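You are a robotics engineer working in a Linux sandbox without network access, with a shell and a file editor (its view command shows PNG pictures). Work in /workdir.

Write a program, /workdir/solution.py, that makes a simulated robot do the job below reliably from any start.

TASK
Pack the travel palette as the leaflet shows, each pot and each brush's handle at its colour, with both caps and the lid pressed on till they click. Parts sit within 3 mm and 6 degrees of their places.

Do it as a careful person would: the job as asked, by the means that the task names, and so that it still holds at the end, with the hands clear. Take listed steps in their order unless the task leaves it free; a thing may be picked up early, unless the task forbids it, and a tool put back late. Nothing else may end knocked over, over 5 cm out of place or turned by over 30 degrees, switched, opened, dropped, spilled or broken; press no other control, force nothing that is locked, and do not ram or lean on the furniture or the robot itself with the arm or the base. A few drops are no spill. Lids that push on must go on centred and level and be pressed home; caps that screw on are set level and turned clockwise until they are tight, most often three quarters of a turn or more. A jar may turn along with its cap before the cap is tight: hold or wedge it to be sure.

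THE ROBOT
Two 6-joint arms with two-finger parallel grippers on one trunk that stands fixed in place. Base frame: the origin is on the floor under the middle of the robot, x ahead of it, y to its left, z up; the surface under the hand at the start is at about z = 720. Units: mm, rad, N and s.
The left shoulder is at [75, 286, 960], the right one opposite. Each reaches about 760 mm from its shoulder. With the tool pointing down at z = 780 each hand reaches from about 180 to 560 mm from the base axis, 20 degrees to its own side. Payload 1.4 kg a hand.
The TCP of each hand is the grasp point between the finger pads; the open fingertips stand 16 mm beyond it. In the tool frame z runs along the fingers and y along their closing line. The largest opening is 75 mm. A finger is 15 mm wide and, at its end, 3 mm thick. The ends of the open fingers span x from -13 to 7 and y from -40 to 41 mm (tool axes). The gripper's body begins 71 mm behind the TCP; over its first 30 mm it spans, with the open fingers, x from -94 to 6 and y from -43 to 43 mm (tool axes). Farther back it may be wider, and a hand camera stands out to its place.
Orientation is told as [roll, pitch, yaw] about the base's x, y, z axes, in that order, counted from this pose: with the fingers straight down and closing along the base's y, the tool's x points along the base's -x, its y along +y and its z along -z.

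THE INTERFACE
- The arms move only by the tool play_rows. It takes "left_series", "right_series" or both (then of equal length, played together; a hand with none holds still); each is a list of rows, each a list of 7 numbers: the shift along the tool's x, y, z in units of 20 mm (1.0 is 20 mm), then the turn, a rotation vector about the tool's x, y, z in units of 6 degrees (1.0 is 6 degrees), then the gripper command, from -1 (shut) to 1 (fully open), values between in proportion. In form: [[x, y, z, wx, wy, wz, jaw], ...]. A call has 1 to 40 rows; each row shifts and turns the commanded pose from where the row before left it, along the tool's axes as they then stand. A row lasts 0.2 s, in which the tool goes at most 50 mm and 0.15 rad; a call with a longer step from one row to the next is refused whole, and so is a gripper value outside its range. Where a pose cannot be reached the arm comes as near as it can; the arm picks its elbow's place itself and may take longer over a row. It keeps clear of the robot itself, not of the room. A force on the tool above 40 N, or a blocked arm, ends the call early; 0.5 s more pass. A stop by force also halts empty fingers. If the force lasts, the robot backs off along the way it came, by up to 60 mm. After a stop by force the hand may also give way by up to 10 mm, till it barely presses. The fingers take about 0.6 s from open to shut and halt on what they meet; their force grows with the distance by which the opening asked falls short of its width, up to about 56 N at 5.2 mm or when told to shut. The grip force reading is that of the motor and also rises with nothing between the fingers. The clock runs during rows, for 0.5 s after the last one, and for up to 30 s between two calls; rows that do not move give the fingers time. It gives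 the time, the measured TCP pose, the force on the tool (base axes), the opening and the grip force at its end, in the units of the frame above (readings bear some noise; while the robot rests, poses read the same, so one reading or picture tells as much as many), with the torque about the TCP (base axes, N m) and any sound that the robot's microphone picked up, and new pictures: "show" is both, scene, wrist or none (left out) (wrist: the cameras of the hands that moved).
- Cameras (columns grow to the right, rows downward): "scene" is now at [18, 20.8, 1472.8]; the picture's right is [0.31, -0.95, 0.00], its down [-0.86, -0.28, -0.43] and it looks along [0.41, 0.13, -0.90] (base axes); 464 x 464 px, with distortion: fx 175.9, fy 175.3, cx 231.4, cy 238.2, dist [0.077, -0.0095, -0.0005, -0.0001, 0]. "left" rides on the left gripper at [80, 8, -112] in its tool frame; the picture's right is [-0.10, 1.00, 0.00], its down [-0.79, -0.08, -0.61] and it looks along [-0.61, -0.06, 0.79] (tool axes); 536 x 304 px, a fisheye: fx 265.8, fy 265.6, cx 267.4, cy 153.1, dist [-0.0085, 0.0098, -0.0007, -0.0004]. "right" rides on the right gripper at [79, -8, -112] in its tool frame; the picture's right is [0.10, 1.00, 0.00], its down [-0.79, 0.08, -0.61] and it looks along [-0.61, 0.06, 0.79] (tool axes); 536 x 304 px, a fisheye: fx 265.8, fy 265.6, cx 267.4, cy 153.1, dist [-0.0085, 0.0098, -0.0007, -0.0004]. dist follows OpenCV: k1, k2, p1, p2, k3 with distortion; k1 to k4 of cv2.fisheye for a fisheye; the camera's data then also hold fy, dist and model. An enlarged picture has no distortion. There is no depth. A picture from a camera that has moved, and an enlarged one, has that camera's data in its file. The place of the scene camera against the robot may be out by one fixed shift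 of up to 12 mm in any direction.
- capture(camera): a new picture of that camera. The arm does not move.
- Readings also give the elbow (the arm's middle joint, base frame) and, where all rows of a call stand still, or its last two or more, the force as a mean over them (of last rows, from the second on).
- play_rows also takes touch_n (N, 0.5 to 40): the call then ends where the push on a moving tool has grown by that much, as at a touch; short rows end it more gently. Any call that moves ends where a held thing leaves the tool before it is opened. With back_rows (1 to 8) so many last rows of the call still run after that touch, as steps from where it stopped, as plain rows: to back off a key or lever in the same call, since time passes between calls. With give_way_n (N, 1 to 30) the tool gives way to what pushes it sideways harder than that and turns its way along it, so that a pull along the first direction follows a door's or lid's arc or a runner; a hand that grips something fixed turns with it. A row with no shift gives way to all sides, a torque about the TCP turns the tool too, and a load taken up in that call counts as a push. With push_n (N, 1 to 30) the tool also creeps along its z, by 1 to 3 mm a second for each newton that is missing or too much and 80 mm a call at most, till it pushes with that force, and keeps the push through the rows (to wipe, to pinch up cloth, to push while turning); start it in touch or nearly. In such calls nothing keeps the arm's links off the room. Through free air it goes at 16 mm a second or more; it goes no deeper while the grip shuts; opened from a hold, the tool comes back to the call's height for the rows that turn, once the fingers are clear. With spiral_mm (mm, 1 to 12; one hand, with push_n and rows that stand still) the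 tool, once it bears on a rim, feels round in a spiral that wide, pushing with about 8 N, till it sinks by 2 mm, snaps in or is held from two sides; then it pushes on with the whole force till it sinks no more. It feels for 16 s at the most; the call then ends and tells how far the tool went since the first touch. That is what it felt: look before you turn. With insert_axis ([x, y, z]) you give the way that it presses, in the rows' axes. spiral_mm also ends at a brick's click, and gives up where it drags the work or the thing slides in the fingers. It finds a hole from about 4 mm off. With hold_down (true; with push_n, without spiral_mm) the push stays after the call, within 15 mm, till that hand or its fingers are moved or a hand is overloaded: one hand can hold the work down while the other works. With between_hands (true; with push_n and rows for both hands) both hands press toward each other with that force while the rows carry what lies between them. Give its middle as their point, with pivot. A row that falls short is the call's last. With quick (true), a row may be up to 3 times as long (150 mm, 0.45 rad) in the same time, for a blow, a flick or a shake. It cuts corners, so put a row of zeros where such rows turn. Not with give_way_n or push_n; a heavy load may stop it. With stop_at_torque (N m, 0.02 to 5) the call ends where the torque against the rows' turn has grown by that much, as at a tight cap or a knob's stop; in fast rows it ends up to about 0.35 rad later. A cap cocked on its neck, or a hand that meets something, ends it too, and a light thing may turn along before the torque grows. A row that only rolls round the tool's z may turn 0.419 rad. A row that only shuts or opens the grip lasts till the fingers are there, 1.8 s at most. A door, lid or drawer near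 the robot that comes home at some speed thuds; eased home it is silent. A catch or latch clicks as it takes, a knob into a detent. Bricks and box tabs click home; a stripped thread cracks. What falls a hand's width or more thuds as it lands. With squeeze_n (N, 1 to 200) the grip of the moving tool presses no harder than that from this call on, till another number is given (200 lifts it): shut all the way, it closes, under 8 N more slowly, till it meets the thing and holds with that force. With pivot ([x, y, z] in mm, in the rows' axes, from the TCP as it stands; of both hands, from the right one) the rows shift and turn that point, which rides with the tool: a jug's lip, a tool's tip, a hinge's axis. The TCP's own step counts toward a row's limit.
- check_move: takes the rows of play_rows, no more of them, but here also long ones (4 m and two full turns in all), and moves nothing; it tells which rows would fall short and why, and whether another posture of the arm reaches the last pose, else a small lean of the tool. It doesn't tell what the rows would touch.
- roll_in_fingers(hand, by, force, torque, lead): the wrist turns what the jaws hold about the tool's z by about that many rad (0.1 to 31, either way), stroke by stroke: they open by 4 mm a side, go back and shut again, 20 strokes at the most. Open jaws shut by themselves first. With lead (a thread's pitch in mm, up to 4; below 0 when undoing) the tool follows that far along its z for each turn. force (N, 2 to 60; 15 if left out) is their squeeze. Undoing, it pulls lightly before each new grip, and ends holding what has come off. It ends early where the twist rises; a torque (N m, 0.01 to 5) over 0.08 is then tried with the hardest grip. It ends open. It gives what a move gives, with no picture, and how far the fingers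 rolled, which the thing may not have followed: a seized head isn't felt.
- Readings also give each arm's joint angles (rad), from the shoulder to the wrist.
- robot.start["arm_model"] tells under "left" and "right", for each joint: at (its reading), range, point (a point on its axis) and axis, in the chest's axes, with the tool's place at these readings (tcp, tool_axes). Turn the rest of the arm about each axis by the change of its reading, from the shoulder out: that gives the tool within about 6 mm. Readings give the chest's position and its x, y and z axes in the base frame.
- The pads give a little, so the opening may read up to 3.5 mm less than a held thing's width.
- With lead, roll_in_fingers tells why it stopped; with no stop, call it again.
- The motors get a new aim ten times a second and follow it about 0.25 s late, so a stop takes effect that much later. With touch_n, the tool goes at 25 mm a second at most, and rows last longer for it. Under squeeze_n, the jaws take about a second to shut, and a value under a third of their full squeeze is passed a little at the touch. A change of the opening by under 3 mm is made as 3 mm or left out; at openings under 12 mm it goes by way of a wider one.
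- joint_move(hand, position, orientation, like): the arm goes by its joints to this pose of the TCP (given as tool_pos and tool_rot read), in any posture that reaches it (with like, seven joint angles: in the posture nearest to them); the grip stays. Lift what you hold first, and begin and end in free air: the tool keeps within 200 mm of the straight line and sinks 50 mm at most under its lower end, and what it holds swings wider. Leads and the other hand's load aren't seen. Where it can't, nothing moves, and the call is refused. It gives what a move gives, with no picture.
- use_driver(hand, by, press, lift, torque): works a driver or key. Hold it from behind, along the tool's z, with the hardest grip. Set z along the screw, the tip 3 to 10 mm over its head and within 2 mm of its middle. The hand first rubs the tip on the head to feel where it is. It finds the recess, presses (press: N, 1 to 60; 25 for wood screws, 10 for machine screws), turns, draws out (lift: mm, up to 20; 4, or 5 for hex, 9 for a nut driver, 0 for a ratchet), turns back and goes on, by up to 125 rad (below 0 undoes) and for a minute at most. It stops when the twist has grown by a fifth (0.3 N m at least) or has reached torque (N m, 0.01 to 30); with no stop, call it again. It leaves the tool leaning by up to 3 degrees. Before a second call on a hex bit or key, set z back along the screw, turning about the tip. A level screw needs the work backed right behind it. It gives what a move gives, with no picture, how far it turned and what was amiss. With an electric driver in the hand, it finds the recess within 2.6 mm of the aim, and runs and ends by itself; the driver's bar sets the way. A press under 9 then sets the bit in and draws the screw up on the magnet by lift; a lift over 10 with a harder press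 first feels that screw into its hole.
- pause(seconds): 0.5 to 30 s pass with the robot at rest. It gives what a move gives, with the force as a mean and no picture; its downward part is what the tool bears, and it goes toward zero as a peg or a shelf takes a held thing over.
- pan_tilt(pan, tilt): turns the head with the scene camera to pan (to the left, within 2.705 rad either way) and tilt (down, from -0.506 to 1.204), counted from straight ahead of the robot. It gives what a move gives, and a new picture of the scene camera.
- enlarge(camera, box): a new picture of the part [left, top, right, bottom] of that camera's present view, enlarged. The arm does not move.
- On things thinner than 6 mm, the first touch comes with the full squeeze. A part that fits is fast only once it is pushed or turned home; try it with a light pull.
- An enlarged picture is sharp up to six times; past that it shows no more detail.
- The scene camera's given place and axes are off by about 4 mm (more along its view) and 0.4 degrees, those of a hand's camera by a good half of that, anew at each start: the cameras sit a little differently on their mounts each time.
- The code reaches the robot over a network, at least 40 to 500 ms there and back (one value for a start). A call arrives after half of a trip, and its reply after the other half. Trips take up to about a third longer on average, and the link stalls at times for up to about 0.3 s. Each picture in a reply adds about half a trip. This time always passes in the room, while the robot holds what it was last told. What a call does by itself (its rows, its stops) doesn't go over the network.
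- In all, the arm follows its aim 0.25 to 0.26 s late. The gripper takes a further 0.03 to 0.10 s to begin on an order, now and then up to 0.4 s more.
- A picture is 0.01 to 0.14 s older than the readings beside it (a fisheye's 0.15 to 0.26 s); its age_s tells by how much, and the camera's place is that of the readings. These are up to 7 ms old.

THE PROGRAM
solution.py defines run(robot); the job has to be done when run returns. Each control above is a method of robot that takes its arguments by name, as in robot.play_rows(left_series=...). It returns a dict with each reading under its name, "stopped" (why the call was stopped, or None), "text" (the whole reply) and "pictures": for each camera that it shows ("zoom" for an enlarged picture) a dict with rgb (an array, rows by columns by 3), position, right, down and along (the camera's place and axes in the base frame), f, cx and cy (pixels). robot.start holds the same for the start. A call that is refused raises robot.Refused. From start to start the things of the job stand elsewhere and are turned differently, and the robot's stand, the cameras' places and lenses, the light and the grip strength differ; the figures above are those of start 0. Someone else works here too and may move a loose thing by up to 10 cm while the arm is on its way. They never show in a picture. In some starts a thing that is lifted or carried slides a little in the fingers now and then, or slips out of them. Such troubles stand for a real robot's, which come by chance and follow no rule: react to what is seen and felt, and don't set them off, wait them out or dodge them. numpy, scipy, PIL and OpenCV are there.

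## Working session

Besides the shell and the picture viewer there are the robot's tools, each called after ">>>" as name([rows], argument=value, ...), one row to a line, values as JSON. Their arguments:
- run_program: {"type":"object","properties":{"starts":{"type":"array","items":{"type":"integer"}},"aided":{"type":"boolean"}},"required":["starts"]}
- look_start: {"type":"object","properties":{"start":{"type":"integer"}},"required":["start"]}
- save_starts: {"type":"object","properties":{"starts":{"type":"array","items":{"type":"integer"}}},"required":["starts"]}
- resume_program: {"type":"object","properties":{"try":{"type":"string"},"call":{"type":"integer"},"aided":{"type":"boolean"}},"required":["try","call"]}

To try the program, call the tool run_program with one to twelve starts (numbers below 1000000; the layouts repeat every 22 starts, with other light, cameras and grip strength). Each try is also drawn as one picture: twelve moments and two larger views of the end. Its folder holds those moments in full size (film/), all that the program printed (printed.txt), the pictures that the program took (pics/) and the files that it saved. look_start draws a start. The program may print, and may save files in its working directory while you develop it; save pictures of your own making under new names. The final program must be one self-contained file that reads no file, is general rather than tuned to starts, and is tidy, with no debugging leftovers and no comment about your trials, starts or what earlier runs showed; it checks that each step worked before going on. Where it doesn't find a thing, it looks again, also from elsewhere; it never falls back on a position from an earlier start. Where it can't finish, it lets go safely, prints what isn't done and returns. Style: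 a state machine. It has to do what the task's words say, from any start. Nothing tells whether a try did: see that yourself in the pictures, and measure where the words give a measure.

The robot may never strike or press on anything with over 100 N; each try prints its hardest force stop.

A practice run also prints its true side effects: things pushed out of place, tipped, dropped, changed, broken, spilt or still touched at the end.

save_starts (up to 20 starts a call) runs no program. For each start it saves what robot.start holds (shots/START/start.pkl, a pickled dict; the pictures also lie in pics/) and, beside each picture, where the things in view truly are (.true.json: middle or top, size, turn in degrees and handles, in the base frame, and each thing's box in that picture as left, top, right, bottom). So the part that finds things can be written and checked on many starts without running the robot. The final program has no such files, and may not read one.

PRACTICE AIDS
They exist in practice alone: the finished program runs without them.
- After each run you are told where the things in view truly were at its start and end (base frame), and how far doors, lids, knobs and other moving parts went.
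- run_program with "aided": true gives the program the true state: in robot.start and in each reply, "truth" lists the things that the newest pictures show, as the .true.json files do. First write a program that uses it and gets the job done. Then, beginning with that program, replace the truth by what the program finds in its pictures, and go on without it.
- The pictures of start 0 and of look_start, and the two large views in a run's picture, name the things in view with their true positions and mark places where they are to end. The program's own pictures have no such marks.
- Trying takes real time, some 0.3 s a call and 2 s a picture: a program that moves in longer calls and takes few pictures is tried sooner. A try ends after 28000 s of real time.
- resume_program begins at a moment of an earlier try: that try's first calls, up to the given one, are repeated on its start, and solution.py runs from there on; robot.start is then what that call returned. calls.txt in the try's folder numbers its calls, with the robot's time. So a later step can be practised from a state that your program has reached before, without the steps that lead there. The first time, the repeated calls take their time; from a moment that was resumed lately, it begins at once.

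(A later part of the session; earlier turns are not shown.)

```bash
cd /workdir/dev && ls && wc -l src/*.py && cat build.sh && cat src/a_geometry.py src/b_view.py
```

```text
P.pkl
P2.pkl
a1.py
a2.py
a3.py
a4.py
a5.py
anch.pkl
base.py
build.sh
bundle.py
cal010.pkl
cam.py
e1.py
e10.py
e11.py
e12.py
e13.py
e14.py
e15.py
e16.py
e17.py
e18.py
e19.py
e2.py
e20.py
e3.py
e4.py
e5.py
e6.py
e7.py
e8.py
e9.py
kfit.py
kfit2.py
lib.py
mksnap.py
mont.py
poses.pkl
poses.py
rp.py
sn.py
src
src_v1
t1.py
t10.py
t11.py
t2.py
t3.py
t4.py
t5.py
t6.py
t7.py
t8.py
t9.py
x1.py
x2.py
z_debug.py
  115 src/a_geometry.py
  189 src/b_view.py
  153 src/c_tray.py
  230 src/d_parts.py
   84 src/e_ground.py
  304 src/f_arm.py
  164 src/g_plan.py
  366 src/h_task.py
 1605 total
#!/bin/bash
cd /workdir/dev
if [ "$1" = final ]; then cat src/*.py > ../solution.py; else cat src/*.py z_debug.py $@ > ../solution.py; fi
python -m py_compile ../solution.py && wc -l ../solution.py
"""Packs the travel palette: pots, then caps, then brushes, then the lid.

The head camera surveys the table, the hand cameras guide every grasp and every
placement, and each arm's errors are learnt from pictures of the tray.
Lengths are in mm and angles in rad. The world frame is the robot's base frame
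as the head camera first sees it.
"""
import itertools
from dataclasses import dataclass, field

import cv2
import numpy as np
from scipy.spatial.transform import Rotation

# ---------------------------------------------------------------- geometry

X, Y, Z = np.eye(3)
DEG = np.pi / 180
TOOL_DOWN = np.diag([-1.0, 1.0, -1.0])
norm = np.linalg.norm


def unit(v):
    return v / (norm(v, axis=-1, keepdims=True) + 1e-12)


def turn(vector):
    return Rotation.from_rotvec(vector).as_matrix()


def turn_of(matrix):
    return Rotation.from_matrix(matrix).as_rotvec()


def angle_between(a, b):
    return np.arctan2(norm(np.cross(a, b), axis=-1), np.sum(a * b, axis=-1))


def swing(a, b):
    """The smallest rotation that takes direction a to direction b."""
    axis = np.cross(a, b)
    if norm(axis) < 1e-9:
        axis = np.cross(a, X if abs(a[0]) < 0.9 else Y)
    return turn(unit(axis) * angle_between(a, b))


def tool_axes(yaw, pitch):
    """Fingers down, turned by yaw and pointing outward by pitch."""
    return turn(Z * yaw) @ turn(-Y * pitch) @ TOOL_DOWN


def circle(centre, radius, angles):
    """Points and tangents of a circle about the z axis."""
    c, s = np.cos(angles), np.sin(angles)
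    return centre + radius * np.c_[c, s, 0 * c], np.c_[-s, c, 0 * c]


def around(count):
    return (np.arange(count) + 0.5) * 2 * np.pi / count


def segment(a, b, count):
    """Points and tangents inside the straight line from a to b."""
    a, b = np.array(a, float), np.array(b, float)
    share = np.linspace(0, 1, count + 2)[1:-1, None]
    return a + (b - a) * share, np.tile(unit(b - a), (count, 1))


def rectangle(x0, x1, y0, y1, z, count):
    corners = [(x0, y0, z), (x1, y0, z), (x1, y1, z), (x0, y1, z)]
    return [segment(corners[i - 1], corners[i], count) for i in range(4)]


def corners_of(box):
    return np.array(list(itertools.product(box[0:2], box[2:4], box[4:6])), float)


def joined(edges):
    return np.vstack([e[0] for e in edges]), np.vstack([e[1] for e in edges])


class Pose:
    """A rigid placement: position p and rotation matrix R."""

    def __init__(self, p=(0, 0, 0), R=np.eye(3)):
        self.p, self.R = np.array(p, float), np.array(R, float)

    def __matmul__(self, other):
        return Pose(self.p + self.R @ other.p, self.R @ other.R)

    def __call__(self, points):
        return self.p + np.asarray(points, float) @ self.R.T

    def __sub__(self, other):
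        """The shift and turn, in world axes, that lead from other to self."""
        return np.r_[self.p - other.p, turn_of(self.R @ other.R.T)]

    @property
    def inv(self):
        return Pose(-self.p @ self.R, self.R.T)

    @property
    def axis(self):
        return self.R[:, 2]

    def shifted(self, shift):
        return Pose(self.p + shift, self.R)

    def nudged(self, step):
        return Pose(self.p + step[:3], turn(step[3:]) @ self.R)

    def toward(self, other, share):
        return self.nudged((other - self) * share)


# ---------------------------------------------------------------- pictures

# Ranges of hue (degrees), saturation and brightness (the board's is 1).
PAINTS = {
    "red": ((346, 369), (0.52, 2), (0.40, 9)),
    "brown": ((5, 26), (0.28, 0.73), (0.15, 0.90)),
    "orange": ((13, 35), (0.58, 2), (0.30, 9)),
    "brass": ((37, 50), (0.42, 0.72), (0.35, 9)),
    "yellow": ((44, 62), (0.58, 2), (0.35, 9)),
    "green": ((70, 118), (0.32, 2), (0.15, 9)),
    "azure": ((206, 228), (0.38, 2), (0.20, 9)),
    "blue": ((227, 260), (0.33, 2), (0.20, 9)),
    "purple": ((292, 346), (0.27, 2), (0.20, 9)),
    "white": (None, (-1, 0.26), (0.47, 9)),
    "black": (None, (-1, 0.36), (-1, 0.45)),
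    "board": ((27, 44), (0.25, 0.52), (0.35, 9)),
    "table": ((90, 165), (0.09, 0.34), (0.22, 0.9)),
    "cloth": ((204, 230), (0.14, 0.40), (0.20, 9)),
}


def within(value, limits, softness):
    inside = np.minimum(value - limits[0], limits[1] - value)
    return np.clip(inside / softness + 0.5, 0, 1)


def camera_pose(picture):
    u, _, v = np.linalg.svd(np.array([picture["right"], picture["down"], picture["along"]]).T)
    return Pose(picture["position"], u @ v)


class View:
    """An enlarged (pinhole) picture and the pose of the camera that took it."""

    def __init__(self, picture, pose, balance=(1, 1, 1)):
        self.pose = pose
        self.f = float(picture["f"])
        self.centre = np.array([picture["cx"], picture["cy"]], float)
        self.raw = cv2.GaussianBlur(picture["rgb"].astype(np.float32), (0, 0), 0.8)
        self.size = np.array(self.raw.shape[1::-1])
        self.free = self.between_fingers = np.ones(self.raw.shape[:2], np.uint8)
        self.set_balance(balance)

    def set_balance(self, balance):
        self.rgb = self.raw * np.float32(balance)
        self.hue, self.saturation, value = cv2.split(cv2.cvtColor(self.rgb + 2, cv2.COLOR_RGB2HSV))
        self.brightness, self.paints = value / np.percentile(value, 70), {}
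        board = self.paint("board") > 0.9
        if board.mean() > 0.03:
            self.brightness = value / np.median(value[board])
        self.paints = {}

    def paint(self, name):
        """For each pixel, how well it matches a paint, from 0 to 1."""
        if name not in self.paints:
            hues, saturations, values = PAINTS[name]
            match = within(self.saturation, saturations, 0.1) * within(self.brightness, values, 0.14)
            if hues:
                middle = np.mean(hues)
                match *= within((self.hue - middle + 180) % 360 - 180 + middle, hues, 6)
            else:
                match *= 1 - np.maximum(self.paint("table"), self.paint("cloth"))
            self.paints[name] = match.astype(np.float32)
        return self.paints[name]

    def depth(self, points):
        return (points - self.pose.p) @ self.pose.axis

    def project(self, points):
        local = (np.asarray(points, float) - self.pose.p) @ self.pose.R
        return local[..., :2] / np.maximum(local[..., 2:], 1.0) * self.f + self.centre

    def ray(self, pixels):
        flat = (np.asarray(pixels, float) - self.centre) / self.f
        return np.concatenate([flat, np.ones_like(flat[..., :1])], -1) @ self.pose.R.T

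    def hit(self, pixels, z):
        """Where the rays through pixels meet the level plane at height z."""
        ray = self.ray(pixels)
        return self.pose.p + ray * (z - self.pose.p[2]) / np.minimum(ray[..., 2:], -1e-3)

    def sample(self, image, pixels):
        grid = np.asarray(pixels, np.float32).reshape(len(pixels), -1, 2)
        values = cv2.remap(image, grid[..., 0], grid[..., 1], cv2.INTER_LINEAR)
        return values.reshape(np.shape(pixels)[:-1] + image.shape[2:])

    def shows(self, points, free=None):
        pixels = self.project(points)
        inside = (pixels > 3).all(-1) & (pixels < self.size - 4).all(-1) & (self.depth(points) > 20)
        column, row = np.clip(pixels, 0, self.size - 1).astype(int).T
        return inside & ((self.free if free is None else free)[row, column] > 0)

    def cover(self, mask, points, margin=0):
        """Clears the outline of a convex body in a mask."""
        points = points[self.depth(points) > 10]
        if len(points) > 2:
            hull = cv2.convexHull(np.clip(self.project(points), -4e3, 4e3).astype(np.int32))
            cv2.fillConvexPoly(mask, hull, 0)
            if margin:
                cv2.polylines(mask, [hull], True, 0, 2 * margin)


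@dataclass
class Fit:
    """A body's pose as measured in one view."""
    pose: Pose
    information: np.ndarray = field(default_factory=lambda: np.zeros((6, 6)))
    matched: int = 0
    support: float = 0.0
    colour: float = 0.0

    @property
    def score(self):
        return self.support + self.colour


def spread(shift, tilt):
    """The information matrix of a pose that is known to these deviations."""
    return np.diag(1 / np.r_[np.ones(3) * shift, np.ones(3) * tilt] ** 2)


def edge_profiles(view, points, tangents, reach):
    """Contrast across projected edges, in half pixel steps from -reach to reach."""
    pixels = view.project(points)
    along = unit(view.project(points + 0.1 * tangents) - pixels)
    across = np.c_[-along[:, 1], along[:, 0]]
    steps = np.arange(-reach - 1, reach + 1.1, 0.5)
    grid = (pixels[:, None, None] + across[:, None, None] * steps[:, None, None]
            + along[:, None, None] * np.array([-1.5, 0, 1.5])[:, None])
    colours = np.sqrt(view.sample(view.rgb, grid).mean(2) + 10) * 20
    return pixels, across, steps[1:-1], norm(colours[:, 2:] - colours[:, :-2], axis=2)


def find_edges(view, points, tangents, reach):
    """For each edge point: its normal, the offset to the edge that is seen, and if there is one."""
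    _, across, steps, contrast = edge_profiles(view, points, tangents, reach)
    before, middle, after = contrast[:, :-2], contrast[:, 1:-1], contrast[:, 2:]
    peaks = middle * ((middle >= before) & (middle >= after))
    best = np.argmax(np.sqrt(peaks) / (1 + (steps[1:-1] / reach) ** 2), axis=1)
    a, b, c, peak = (v[np.arange(len(points)), best] for v in (before, middle, after, peaks))
    offset = steps[best + 1] + 0.5 * np.clip(0.5 * (a - c) / np.minimum(a - 2 * b + c, -1e-6), -1, 1)
    return across, offset, peak > 3


def pixel_rates(view, pose, points, directions):
    """How the pixels of a body's points move along directions with the body's pose."""
    local = (points - view.pose.p) @ view.pose.R
    slant = -np.sum(directions * local[:, :2], axis=1) / local[:, 2]
    rate = (np.c_[directions, slant] * view.f / local[:, 2:]) @ view.pose.R.T
    return np.c_[rate, np.cross(points - pose.p, rate)]


def fit_edges(view, edges_at, pose, prior, reaches, free=None, mean=None):
    """Moves a body till its edges lie on those of the picture."""
    mean, fit = mean or pose, Fit(pose)
    for reach in reaches:
        points, tangents = edges_at(pose, view.pose.p)
        shown = view.shows(points, free)
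        if shown.sum() < 12:
            return Fit(pose)
        points, tangents = points[shown], tangents[shown]
        across, offset, found = find_edges(view, points, tangents, reach)
        rates = pixel_rates(view, pose, points, across)
        step, scale = np.zeros(6), max(0.6, reach / 4)
        for _ in range(6):
            weight = found / (1 + ((offset - rates @ step) / scale) ** 2) / (2 * scale) ** 2
            information = (rates.T * weight) @ rates
            step = np.linalg.solve(information + prior, (rates.T * weight) @ offset - prior @ (pose - mean))
        pose = pose.nudged(step)
        matched = found & (np.abs(offset - rates @ step) < 0.9)
        fit = Fit(pose, information, int(matched.sum()), float(matched.mean()))
    return fit


def slide_edges(view, edges_at, pose, reach, free=None):
    """Shifts a body across the view to where its edges meet the most contrast."""
    points, tangents = edges_at(pose, view.pose.p)
    shown = view.shows(points, free)
    if shown.sum() < 12:
        return pose
    points = points[shown]
    _, across, steps, contrast = edge_profiles(view, points, tangents[shown], 1.5 * reach)
    contrast = cv2.GaussianBlur(np.minimum(contrast, 15), (13, 1), 2.5)
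    shifts = np.array(list(itertools.product(np.arange(-reach, reach + 1), repeat=2)))
    index = np.round((shifts @ across.T - steps[0]) * 2).astype(int)
    best = shifts[np.argmax(contrast[np.arange(len(points)), index].sum(1))]
    return pose.shifted(view.pose.R[:, :2] @ best * np.median(view.depth(points)) / view.f)
```

```bash
cd /workdir/dev && cat src/c_tray.py src/d_parts.py src/e_ground.py
```

```text
# ---------------------------------------------------------------- the tray
# The tray's frame lies under its middle on the board, x across it, y along it.

TABLE_Z, BOARD_Z = 720.0, 729.0
BOARD_HALF = (165.0, 440.0)
WORK_AREA = (-235, 290, -530, 530)
LEAFLET, LEAFLET_SLOPE = (183, 345, -175, 285), 1.75
REST_X, REST_Y, REST_SLOTS = (-54.5, 27.4), (-303, -188), (-199.5, -246, -291.5)
DECK, WELL_FLOOR, BAY_FLOOR, MIXING_FLOOR, LEDGE, LIP = 15.2, 4.4, 4.8, 7.7, 17.4, 26.0
WELL_X, WELL_RADIUS, DOT_X, BAY_DOT_X = 75.0, 18.16, 45.65, -73.22
WELL_Y = 122.56 - 54.07 * np.arange(4)
WELLS = {paint: np.array([side * WELL_X, y, WELL_FLOOR])
         for side, paints in ((1, ("blue", "black", "green", "red")),
                              (-1, ("white", "brown", "orange", "yellow")))
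         for paint, y in zip(paints, WELL_Y)}
SLOTS = {"black": -85.63, "purple": -111.6, "orange": -137.6}
MIXING = (-34.24, 34.24, -58.74, 141.61)
LIP_INNER, LIP_OUTER, LEDGE_OUTER = (103.77, 151.36), (107.26, 154.98), (111.3, 159.1)
DIVIDER = (-71.87, -68.33)
RIBS = ((34.45, 6.5), (-47.31, 5.45))
RIB_HALF, NOTCH, RIB_TOP = 2.87, 14.0, 20.1
DOTS = ([(paint, np.array([np.sign(well[0]) * DOT_X + 1, well[1], DECK])) for paint, well in WELLS.items()]
        + [(paint, np.array([BAY_DOT_X - 1, y, BAY_FLOOR])) for paint, y in SLOTS.items()])


def centred(half):
    return (-half[0], half[0], -half[1], half[1])


def frame_boxes(inner, outer, top):
    return [(-outer[0], outer[0], -outer[1], -inner[1], 0, top), (-outer[0], outer[0], inner[1], outer[1], 0, top),
            (-outer[0], -inner[0], -outer[1], outer[1], 0, top), (inner[0], outer[0], -outer[1], outer[1], 0, top)]


def tray_walls():
    boxes = frame_boxes(LIP_INNER, LEDGE_OUTER, LEDGE) + frame_boxes(LIP_INNER, LIP_OUTER, LIP)
    boxes.append((-LIP_INNER[0], LIP_INNER[0], *DIVIDER, 0, LIP))
    for x, half in RIBS:
        boxes.append((x - RIB_HALF, x + RIB_HALF, -LIP_INNER[1], DIVIDER[0], 0, NOTCH))
        ends = [DIVIDER[0]] + [y + side * half for y in SLOTS.values() for side in (1, -1)] + [-LIP_INNER[1]]
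        boxes += [(x - RIB_HALF, x + RIB_HALF, low, high, 0, RIB_TOP) for high, low in zip(ends[::2], ends[1::2])]
    return np.array(boxes)


def dab(x, y, z, first, second):
    """The outline of a colour dot, which is two overlapping discs (dx, dy, radius)."""
    return [circle(np.array([x + dx, y + dy, z]), radius, np.radians(angles))
            for (dx, dy, radius), angles in ((first, np.arange(34, 200, 22.5)), (second, np.arange(236, 360, 22.5)))]


def tray_marks():
    """Edges that can't be mistaken for their neighbours."""
    edges = rectangle(*MIXING, DECK, 30)
    for x, y, _ in WELLS.values():
        edges.append(circle(np.array([x, y, DECK]), WELL_RADIUS, around(32)))
        edges += dab(np.sign(x) * DOT_X, y, DECK, (0.35, 1.25, 6.18), (1.83, -1.43, 5.8))
    for y in SLOTS.values():
        edges += dab(BAY_DOT_X, y, BAY_FLOOR, (-1.88, 1.24, 7.87), (0.01, -1.91, 7.31))
    return edges


def tray_lines():
    edges = (rectangle(*centred(LIP_OUTER), LIP, 40) + rectangle(*centred(LIP_INNER), LIP, 40)
             + rectangle(*centred(LEDGE_OUTER), LEDGE, 40))
    edges += [segment((-LIP_INNER[0], y, LIP), (LIP_INNER[0], y, LIP), 30) for y in DIVIDER]
    for (x, half), y, side in itertools.product(RIBS, SLOTS.values(), (-1, 1)):
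        edges.append(segment((x + side * RIB_HALF, y - half, NOTCH), (x + side * RIB_HALF, y + half, NOTCH), 3))
        edges.append(segment((x - RIB_HALF, y + side * half, RIB_TOP), (x + RIB_HALF, y + side * half, RIB_TOP), 2))
    return edges


TRAY_WALLS = tray_walls()


def behind_boxes(points, eye, boxes):
    rays = unit(eye - points)[:, None] + 1e-9
    low, high = ((side - points[:, None]) / rays for side in (boxes[:, 0::2] + 0.05, boxes[:, 1::2] - 0.05))
    enter, leave = np.minimum(low, high).max(2), np.maximum(low, high).min(2)
    return ((leave > enter) & (leave > 0)).any(1)


def edge_model(edges, boxes):
    """A function that gives those edges of a body which its boxes don't hide."""
    points, tangents = joined(edges)

    def edges_at(pose, eye):
        seen = ~behind_boxes(points, pose.inv(eye), boxes)
        return pose(points[seen]), tangents[seen] @ pose.R.T
    return edges_at


TRAY_MARKS = edge_model(tray_marks(), TRAY_WALLS)
TRAY_EDGES = edge_model(tray_marks() + tray_lines(), TRAY_WALLS)


def search_tray(view, guess, reach, turns):
    """Finds the pattern of colour dots within reach of a guess; gives a rough pose or None."""
    cell, slack = 2.0, 5
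    axis = np.arange(-reach - 190, reach + 190, cell)
    plane = np.stack(np.meshgrid(axis, axis, [DECK], indexing="ij"), -1)[:, :, 0]
    pixels = view.project(guess(plane))
    dots = [dot for dot in DOTS if dot[0] not in ("white", "black")]
    white = view.sample(view.paint("white"), pixels)
    spots, loose = {}, {}
    for paint in {dot[0] for dot in dots}:
        flat = view.sample(view.paint(paint), pixels)
        spots[paint] = (cv2.GaussianBlur(flat, (0, 0), 1.5) - 1.3 * cv2.blur(flat, (13, 13))) * cv2.blur(white, (13, 13))
        loose[paint] = cv2.GaussianBlur(cv2.dilate(spots[paint].clip(0, 0.2), np.ones((slack, slack))), (0, 0), 1)
    span, best = int(2 * reach / cell), (0, None)
    for angle in turns:
        starts = [np.round((turn(Z * angle) @ point + 190)[:2] / cell).astype(int) for _, point in dots]
        total = sum(loose[paint][i:i + span, j:j + span] for (paint, _), (i, j) in zip(dots, starts))
        if total.max() > best[0]:
            best = total.max(), np.array(starts) + np.unravel_index(total.argmax(), total.shape), angle, total
    if best[1] is None:
        return None
    pairs = []
    for (paint, point), (i, j) in zip(dots, best[1]):
        patch = spots[paint][i - slack:i + slack + 1, j - slack:j + slack + 1]
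        if patch.max() > 0.05:
            weight = (patch - 0.5 * patch.max()).clip(0)[..., None]
            near = pixels[i - slack:i + slack + 1, j - slack:j + slack + 1]
            pairs.append((point, (near * weight).sum((0, 1)) / weight.sum()))
    if len(pairs) < 3:
        return None
    shift = np.array(np.unravel_index(best[3].argmax(), best[3].shape)) * cell - reach
    start = pose = guess @ Pose([*shift, 0], turn(Z * best[2]))
    points, seen = (np.array(column) for column in zip(*pairs))
    prior = spread(15, 0.05)
    for _ in range(5):
        miss = seen - view.project(pose(points))
        weight = np.tile(1 / (1 + norm(miss, axis=1) ** 2 / 9), 2)
        rates = np.vstack([pixel_rates(view, pose, pose(points), np.tile(d, (len(points), 1))) for d in np.eye(2)])
        pose = pose.nudged(np.linalg.solve((rates.T * weight) @ rates + prior,
                                           (rates.T * weight) @ miss.T.ravel() - prior @ (pose - start)))
    return pose


def fit_tray(view, pose, prior, free=None, reach=6):
    rough = fit_edges(view, TRAY_MARKS, pose, prior, (reach, (reach + 2) / 2), free)
    return fit_edges(view, TRAY_EDGES, rough.pose, prior, (3, 2, 2), free, pose)


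def white_balance(view, tray):
    """Gains that make the tray's deck grey, or None if too little of it shows."""
    points = tray([(side * x, y, DECK) for side in (1, -1) for x in (45, 58, 92) for y in WELL_Y[1:] + 27])
    points = points[view.shows(points)]
    if len(points) < 5:
        return None
    colours = view.sample(view.raw, view.project(points))
    return np.median(colours.mean(1, keepdims=True) / colours, axis=0)


# ---------------------------------------------------------------- the parts

class Turned:
    """A body of revolution about z, given by rings (z, radius, paint above it, is a sharp edge)."""

    def __init__(self, rings, bulk=()):
        self.z, self.r = (np.array([ring[i] for ring in rings], float) for i in (0, 1))
        self.paints = [ring[2] for ring in rings[:-1]]
        self.sharp = [i for i, ring in enumerate(rings) if ring[3]]
        self.normals = unit(np.c_[np.diff(self.z), -np.diff(self.r)])
        self.rings = np.array([circle(Z * z, r, around(20))[0] for z, r in zip(self.z, self.r)])
        self.hull = self.rings.reshape(-1, 3)
        self.radius = self.r.max()
        self.solids = [self.hull, *bulk]
        run = np.r_[0, np.cumsum(np.hypot(np.diff(self.z), np.diff(self.r)))]
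        self.skin = np.vstack([circle(Z * np.interp(s, run, self.z), max(np.interp(s, run, self.r) - 1, 0), around(12))[0]
                               for s in np.linspace(0, run[-1], int(run[-1] / 4))])

    def hidden(self, points, eye):
        share = (self.z - points[:, 2:]) / (eye[2] - points[:, 2:] + 1e-9)
        crossing = points[:, None, :2] + share[..., None] * (eye - points)[:, None, :2]
        return ((share > 1e-6) & (share < 1) & (norm(crossing, axis=2) < self.r - 0.4)).any(1)

    def edges(self, pose, eye):
        eye, edges = pose.inv(eye), []
        facing, distance = np.arctan2(eye[1], eye[0]), norm(eye[:2])
        for i in self.sharp:
            angles = facing + around(int(np.clip(2.2 * self.r[i], 12, 40)))
            points, tangents = circle(Z * self.z[i], self.r[i], angles)
            rays = unit(eye - points)
            rays = np.c_[rays[:, 0] * np.cos(angles) + rays[:, 1] * np.sin(angles), rays[:, 2]]
            seen = (rays @ self.normals[i - 1:i + 1].T > 0.15).any(1)
            edges.append((points[seen], tangents[seen]))
        for i in np.flatnonzero(np.diff(self.z) > 5) if distance > 1.5 * self.radius else ():
            for side in (1, -1):
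                angle = np.array([facing + side * np.arccos(self.r[i] / distance)])
                ends = [circle(Z * self.z[k], self.r[k], angle)[0][0] for k in (i, i + 1)]
                edges.append(segment(*ends, int((self.z[i + 1] - self.z[i]) / 3)))
        points, tangents = joined(edges)
        seen = ~self.hidden(points, eye)
        return pose(points[seen]), tangents[seen] @ pose.R.T

    def patches(self, pose, eye):
        """Convex pieces (points, paint), the farthest first."""
        level = pose.inv(eye)[2]
        below = [i for i in range(len(self.paints)) if self.z[i] + self.z[i + 1] < 2 * level]
        above = [i for i in reversed(range(len(self.paints))) if i not in below]
        return [(pose(self.rings[i:i + 2].reshape(-1, 3)), self.paints[i]) for i in above + below]


class Bar:
    """The lid's handle, along x; the clear shell under it hardly shows."""

    def __init__(self, half, paint):
        x, y, z = half
        box = np.array([-x, x, -y, y, -z, z])
        lines = [segment((-x + 2, j * y, k * z), (x - 2, j * y, k * z), 22) for j in (1, -1) for k in (1, -1)]
        lines += [segment((i * x, 1 - y, k * z), (i * x, y - 1, k * z), 7) for i in (1, -1) for k in (1, -1)]
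        lines += [segment((i * x, j * y, 1 - z), (i * x, j * y, z - 1), 5) for i in (1, -1) for j in (1, -1)]
        self.edges = edge_model(lines, box[None])
        self.hull, self.paints, self.radius = corners_of(box), [paint], y
        self.solids = [self.hull, corners_of((*centred(LID_HALF), -LID_DROP, -z))]
        self.skin = joined(rectangle(*centred(np.array(LID_HALF) - 1), -LID_DROP, 40))[0]

    def patches(self, pose, eye):
        return [(pose(self.hull), self.paints[0])]


POT_HALF, CAP_HALF, LID_HALF = 18.25, 5.7, (159.0, 111.5)
LID_SHELL, HANDLE_HALF = 32.0, (39.6, 6.65, 8.0)
LID_DROP = LID_SHELL + HANDLE_HALF[2]


def pot_shape(paint, capped):
    """A pot about the middle of its capped height."""
    rings = [(0, 0, "white", False), (0, 15.2, "white", True), (1.6, 16.8, "white", True),
             (5.0, 16.95, paint, paint != "white"), (21.55, 17.05, "white", paint != "white")]
    if capped:
        rings += [(25.1, 17.3, paint, True), (36.2, 17.3, paint, True), (36.5, 0, None, False)]
    else:
        rings += [(24.7, 17, "white", True), (26.0, 13.5, "white", False), (32.8, 13.55, "white", True),
                  (32.8, 12.1, paint, paint != "white"), (32.8, 0, None, False)]
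    return Turned([(z - POT_HALF, *rest) for z, *rest in rings])


def cap_shape(paint):
    return Turned([(-CAP_HALF, 0, paint, False), (-CAP_HALF, 17.3, paint, True),
                   (CAP_HALF - 0.3, 17.3, paint, True), (CAP_HALF, 0, None, False)])


def brush_shape(paint):
    """A brush's handle and ferrule about the middle of the whole brush, bristles toward z."""
    rings = [(-97.5, 0, paint, False), (-97.5, 3.05, paint, True), (-50, 4.05, paint, False),
             (-20, 4.6, paint, False), (10, 5.25, paint, False),
             (42.5, 5.05, "brass", True), (52, 4.55, "brass", False), (52, 0, None, False)]
    return Turned(rings, [corners_of((-6, 6, -9, 9, 52, 97.5))])


@dataclass(eq=False)
class Part:
    name: str
    kind: str
    paint: str
    shape: object
    goal: Pose
    pose: Pose = None
    packed: bool = False

    @property
    def slim(self):
        return self.kind in ("brush", "lid")


def leaflet_parts():
    """All parts in the leaflet's order, with their places in the tray's frame."""
    pots = {"red": "cadmium red", "green": "sap green", "black": "lamp black", "blue": "cobalt blue",
            "yellow": "lemon yellow", "orange": "raw sienna", "brown": "burnt sienna", "white": "titanium white"}
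    brushes = {"black": "short flat", "purple": "fan blender", "orange": "sable"}
    open_pots = ("white", "blue")
    parts = [Part(name + " pot", "pot", paint, pot_shape(paint, paint not in open_pots), Pose(WELLS[paint] + Z * POT_HALF))
             for paint, name in pots.items()]
    parts += [Part(paint + " pot cap", "cap", paint, cap_shape(paint), Pose(WELLS[paint] + Z * (2 * POT_HALF - CAP_HALF)))
              for paint in open_pots]
    parts += [Part(name + " brush", "brush", paint, brush_shape(paint), Pose([0, SLOTS[paint], NOTCH + 5], swing(Z, X)))
              for paint, name in brushes.items()]
    lid = Part("lid", "lid", "azure", Bar(HANDLE_HALF, "azure"), Pose(Z * (LEDGE + LID_DROP), turn(Z * np.pi / 2)))
    return parts + [lid]


def match_colours(view, part, poses, slack, free):
    """Slides each pose across the view to where the part's colours match best; gives (quality, pose) pairs."""
    cell = 1.5 if not part.slim else 1.0
    middle, depth = view.project(poses[0].p), view.depth(poses[0].p)
    step, margin = cell * view.f / depth, int(slack / cell)
    outline = (view.project(np.vstack([pose(part.shape.hull) for pose in poses])) - middle) / step
    low = np.maximum(np.floor(outline.min(0)) - 3, -200).astype(int)
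    high = np.minimum(np.ceil(outline.max(0)) + 3, 200).astype(int)
    grid = middle + step * np.stack(np.meshgrid(*(np.arange(a - margin, b + margin) for a, b in zip(low, high))), -1)
    usable = view.sample(free, grid).astype(np.float32)
    paints = sorted(set(part.shape.paints))
    maps = {paint: view.sample(view.paint(paint), grid) for paint in paints}
    results = []
    for pose in poses:
        labels = np.zeros((high - low)[::-1], np.uint8)
        for points, paint in part.shape.patches(pose, view.pose.p):
            corners = ((view.project(points) - middle) / step - low).clip(-1e3, 1e3)
            cv2.fillConvexPoly(labels, cv2.convexHull((corners * 16).astype(np.int32)), paints.index(paint) + 1, shift=4)
        body = (labels > 0).astype(np.float32)
        surround = cv2.dilate(body, np.ones((5, 5))) - body
        total = -cv2.matchTemplate(maps[part.paint] * usable, surround, cv2.TM_CCORR)
        for i, paint in enumerate(paints):
            total += cv2.matchTemplate((2 * maps[paint] - 1) * usable, np.float32(labels == i + 1), cv2.TM_CCORR)
        total /= 0.8 * cv2.matchTemplate(usable, body, cv2.TM_CCORR) + 0.2 * body.sum() + 1
        row, column = np.unravel_index(total.argmax(), total.shape)
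        shift = view.pose.R[:, :2] @ [column - margin, row - margin] * cell
        results.append((float(total.max()), pose.shifted(shift)))
    return sorted(results, key=lambda result: -result[0])


def fit_part(view, part, pose, prior, free, mean=None):
    """Fits a part's edges from a pose that is within about 2 mm across the view."""
    reach = float(np.clip(np.round(2.2 * view.f / view.depth(pose.p)), 2, 7))
    fit = fit_edges(view, part.shape.edges, pose, prior, (reach, (reach + 2) // 2, 2, 2), free, mean)
    fit.colour = match_colours(view, part, [fit.pose], 0, free)[0][0]
    return fit


def stances(part):
    """The ways in which a pot or cap may stand, lean or lie."""
    tilts = [(0, 0)] + [(25 * DEG, a) for a in around(8)]
    if part.kind == "pot":
        tilts += [(90 * DEG, a) for a in around(16)] + [(180 * DEG, 0)]
    return [turn(tilt * np.array([np.cos(a), np.sin(a), 0])) for tilt, a in tilts]


def leaning(pose):
    return 0.17 < abs(pose.axis[2]) < 0.985


def rough_places(view, part, tray, free):
    """Lists of poses, one list for each patch of the part's colour that may be the part."""
    cell = 1.5 if part.slim else 3.0
    height = {"pot": 20, "cap": 8, "brush": 19, "lid": LID_DROP}[part.kind]
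    x0, x1, y0, y1 = WORK_AREA
    plane = tray(np.stack(np.meshgrid(np.arange(x0, x1, cell), np.arange(y0, y1, cell), [height]), -1)[:, :, 0])
    pixels = view.project(plane)
    flat = view.sample(view.paint(part.paint) * free, pixels) * (view.depth(plane) > 20)
    if not part.slim:
        blob = cv2.GaussianBlur(flat, (0, 0), 3) - 0.7 * cv2.blur(flat, (25, 25))
        peaks = np.argwhere((blob == cv2.dilate(blob, np.ones((9, 9)))) & (blob > 0.12))
        peaks = sorted(peaks, key=lambda peak: -blob[tuple(peak)])[:5]
        return [[Pose(plane[tuple(peak)], R) for R in stances(part)] for peak in peaks]
    count, labels = cv2.connectedComponents(cv2.morphologyEx(np.uint8(flat > 0.5), cv2.MORPH_CLOSE, np.ones((3, 3))))
    places = []
    for label in np.flatnonzero(np.bincount(labels.ravel())[1:] > 120) + 1:
        points = plane[labels == label]
        variances, axes = np.linalg.eigh(np.cov(points.T))
        length, width = np.sqrt(12 * variances[:0:-1])
        if part.kind == "brush" and 70 < length < 190 and width < 25:
            places += [[Pose(points.mean(0) + 22 * along, swing(Z, along))] for along in (axes[:, 2], -axes[:, 2])]
        elif part.kind == "lid" and 55 < length < 125 and width < 40:
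            yaw = np.arctan2(axes[1, 2], axes[0, 2])
            places.append([Pose(points.mean(0), turn(Z * (yaw + a * DEG))) for a in range(-8, 9, 2)])
    return places


def best_stances(view, part, poses, ground, free, slack):
    """Fits the poses that suit both the ground and the colours in the view; gives fits, the best first."""
    poses = [ground.rested(part, pose, view.pose.p) for pose in poses]
    uneven = not part.slim and ground.uneven(poses[0].p)
    poses = [pose for pose in poses if uneven or not leaning(pose)]
    fits = []
    for quality, pose in match_colours(view, part, poses, slack, free)[:4]:
        if quality > 0:
            pose = ground.rested(part, pose, view.pose.p)
            give = 0.15 if leaning(pose) else 0.025
            fit = fit_part(view, part, pose, spread(4, [give, give, 0.2]), free)
            fit.colour -= leaning(pose) * (0.25 if part.kind == "pot" else 0.05)
            fits.append(fit)
    return sorted(fits, key=lambda fit: -fit.score)


def search_part(view, part, ground, free):
    """Looks for a part all over the work area; gives one fit for each likely place, the best first."""
    fits = []
    for poses in rough_places(view, part, ground.tray, free):
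        fits += best_stances(view, part, poses, ground, free, 25 if part.kind == "brush" else 13)[:1]
    return sorted(fits, key=lambda fit: -fit.score)


# ---------------------------------------------------------------- heights

class Ground:
    """A map of heights in the world, on a millimetre grid in the tray's frame."""
    LOW, SIZE = np.array([-330, -660]), (760, 1320)

    def __init__(self, tray, heights=None):
        self.tray, self.grown = tray, {}
        self.heights = self.scenery() if heights is None else heights

    def scenery(self):
        heights = np.full(self.SIZE, TABLE_Z - BOARD_Z, np.float32)

        def fill(x0, x1, y0, y1, z):
            (i0, j0), (i1, j1) = np.round(np.array([[x0, y0], [x1, y1]]) - self.LOW).astype(int)
            heights[i0:i1 + 1, j0:j1 + 1] = z
        fill(*centred(BOARD_HALF), 0)
        fill(-LIP_INNER[0], LIP_INNER[0], DIVIDER[0], LIP_INNER[1], DECK)
        fill(-LIP_INNER[0], LIP_INNER[0], -LIP_INNER[1], DIVIDER[0], BAY_FLOOR)
        fill(*MIXING, MIXING_FLOOR)
        for well in WELLS.values():
            cv2.circle(heights, tuple(int(v) for v in np.round(well[:2] - self.LOW)[::-1]), 19, WELL_FLOOR, -1)
        for box in sorted(TRAY_WALLS, key=lambda box: box[5]):
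            fill(*box[:4], box[5])
        for x in range(LEAFLET[0], LEAFLET[1]):
            fill(x, x, *LEAFLET[2:], TABLE_Z - BOARD_Z + (x - LEAFLET[0]) * LEAFLET_SLOPE)
        for x in REST_X:
            fill(x - RIB_HALF, x + RIB_HALF, *REST_Y, RIB_TOP + 1)
            for y in REST_SLOTS:
                fill(x - RIB_HALF, x + RIB_HALF, y - 6, y + 6, NOTCH + 1)
        return heights + np.float32(BOARD_Z)

    def cells(self, points):
        index = np.round(self.tray.inv(points)[..., :2] - self.LOW).astype(int)
        return np.clip(index[..., 0], 0, self.SIZE[0] - 1), np.clip(index[..., 1], 0, self.SIZE[1] - 1)

    def under(self, points, margin=0):
        """The greatest height within a margin of each point."""
        if margin not in self.grown:
            disc = cv2.getStructuringElement(cv2.MORPH_ELLIPSE, (2 * margin + 1,) * 2)
            self.grown[margin] = cv2.dilate(self.heights, disc)
        return self.grown[margin][self.cells(points)]

    def uneven(self, point):
        return np.ptp(self.under(circle(point, 18, around(24))[0])) > 4

    def with_parts(self, parts):
        heights = self.heights.copy()
        for part in parts:
            for solid in part.shape.solids:
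                points, inside = part.pose(solid), np.zeros(self.SIZE, np.uint8)
                cv2.fillConvexPoly(inside, cv2.convexHull(np.int32(np.c_[self.cells(points)][:, ::-1])), 1)
                np.maximum(heights, inside * np.float32(points[:, 2].max()), out=heights)
        return Ground(self.tray, heights)

    def seat_levels(self, part, places, R):
        """For a level part at each of these places, the heights at which it may rest."""
        if part.kind == "brush":
            floors = self.under(places[:, None] + np.outer(np.arange(-90, 50), R[:, 2])).max(1, keepdims=True)
        else:
            floors = self.under(places[:, None] + circle(0 * Z, 5, around(6))[0])
        return floors + (LID_DROP if part.kind == "lid" else -(part.shape.hull @ R[2]).min())

    def seated(self, part, pose):
        """The nearest pose in which a part rests level on the ground, or None if it seems to lean or hover."""
        axis = unit(pose.axis * ([0, 0, 1] if abs(pose.axis[2]) > 0.5 else [1, 1, 0]))
        R = swing(pose.axis, axis) @ pose.R
        rise = min(self.seat_levels(part, pose.p[None], R)[0] - pose.p[2], key=abs)
        return None if leaning(pose) or abs(rise) > 10 else Pose(pose.p + Z * rise, R)

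    def rested(self, part, pose, eye):
        """Slides a part along the line of sight to where it rests on the ground."""
        skin = part.shape.skin @ pose.R.T
        skin = skin[skin[:, 2] < skin[:, 2].min() + 16]
        levels = np.arange(TABLE_Z, BOARD_Z + 45) - (np.vstack(part.shape.solids) @ pose.R[2]).min()
        places = eye + np.outer((levels - eye[2]) / (pose.p[2] - eye[2]), pose.p - eye)
        points = places[:, None] + skin
        clear = (points[..., 2] > self.under(points) - 0.6).all(1)
        level = clear & (np.abs(self.seat_levels(part, places, pose.R) - levels[:, None]) < 0.7).any(1)
        if level.any() and not leaning(pose):
            return Pose(places[level][np.abs(levels[level] - pose.p[2]).argmin()], pose.R)
        return Pose(places[np.argmax(clear)], pose.R)
```

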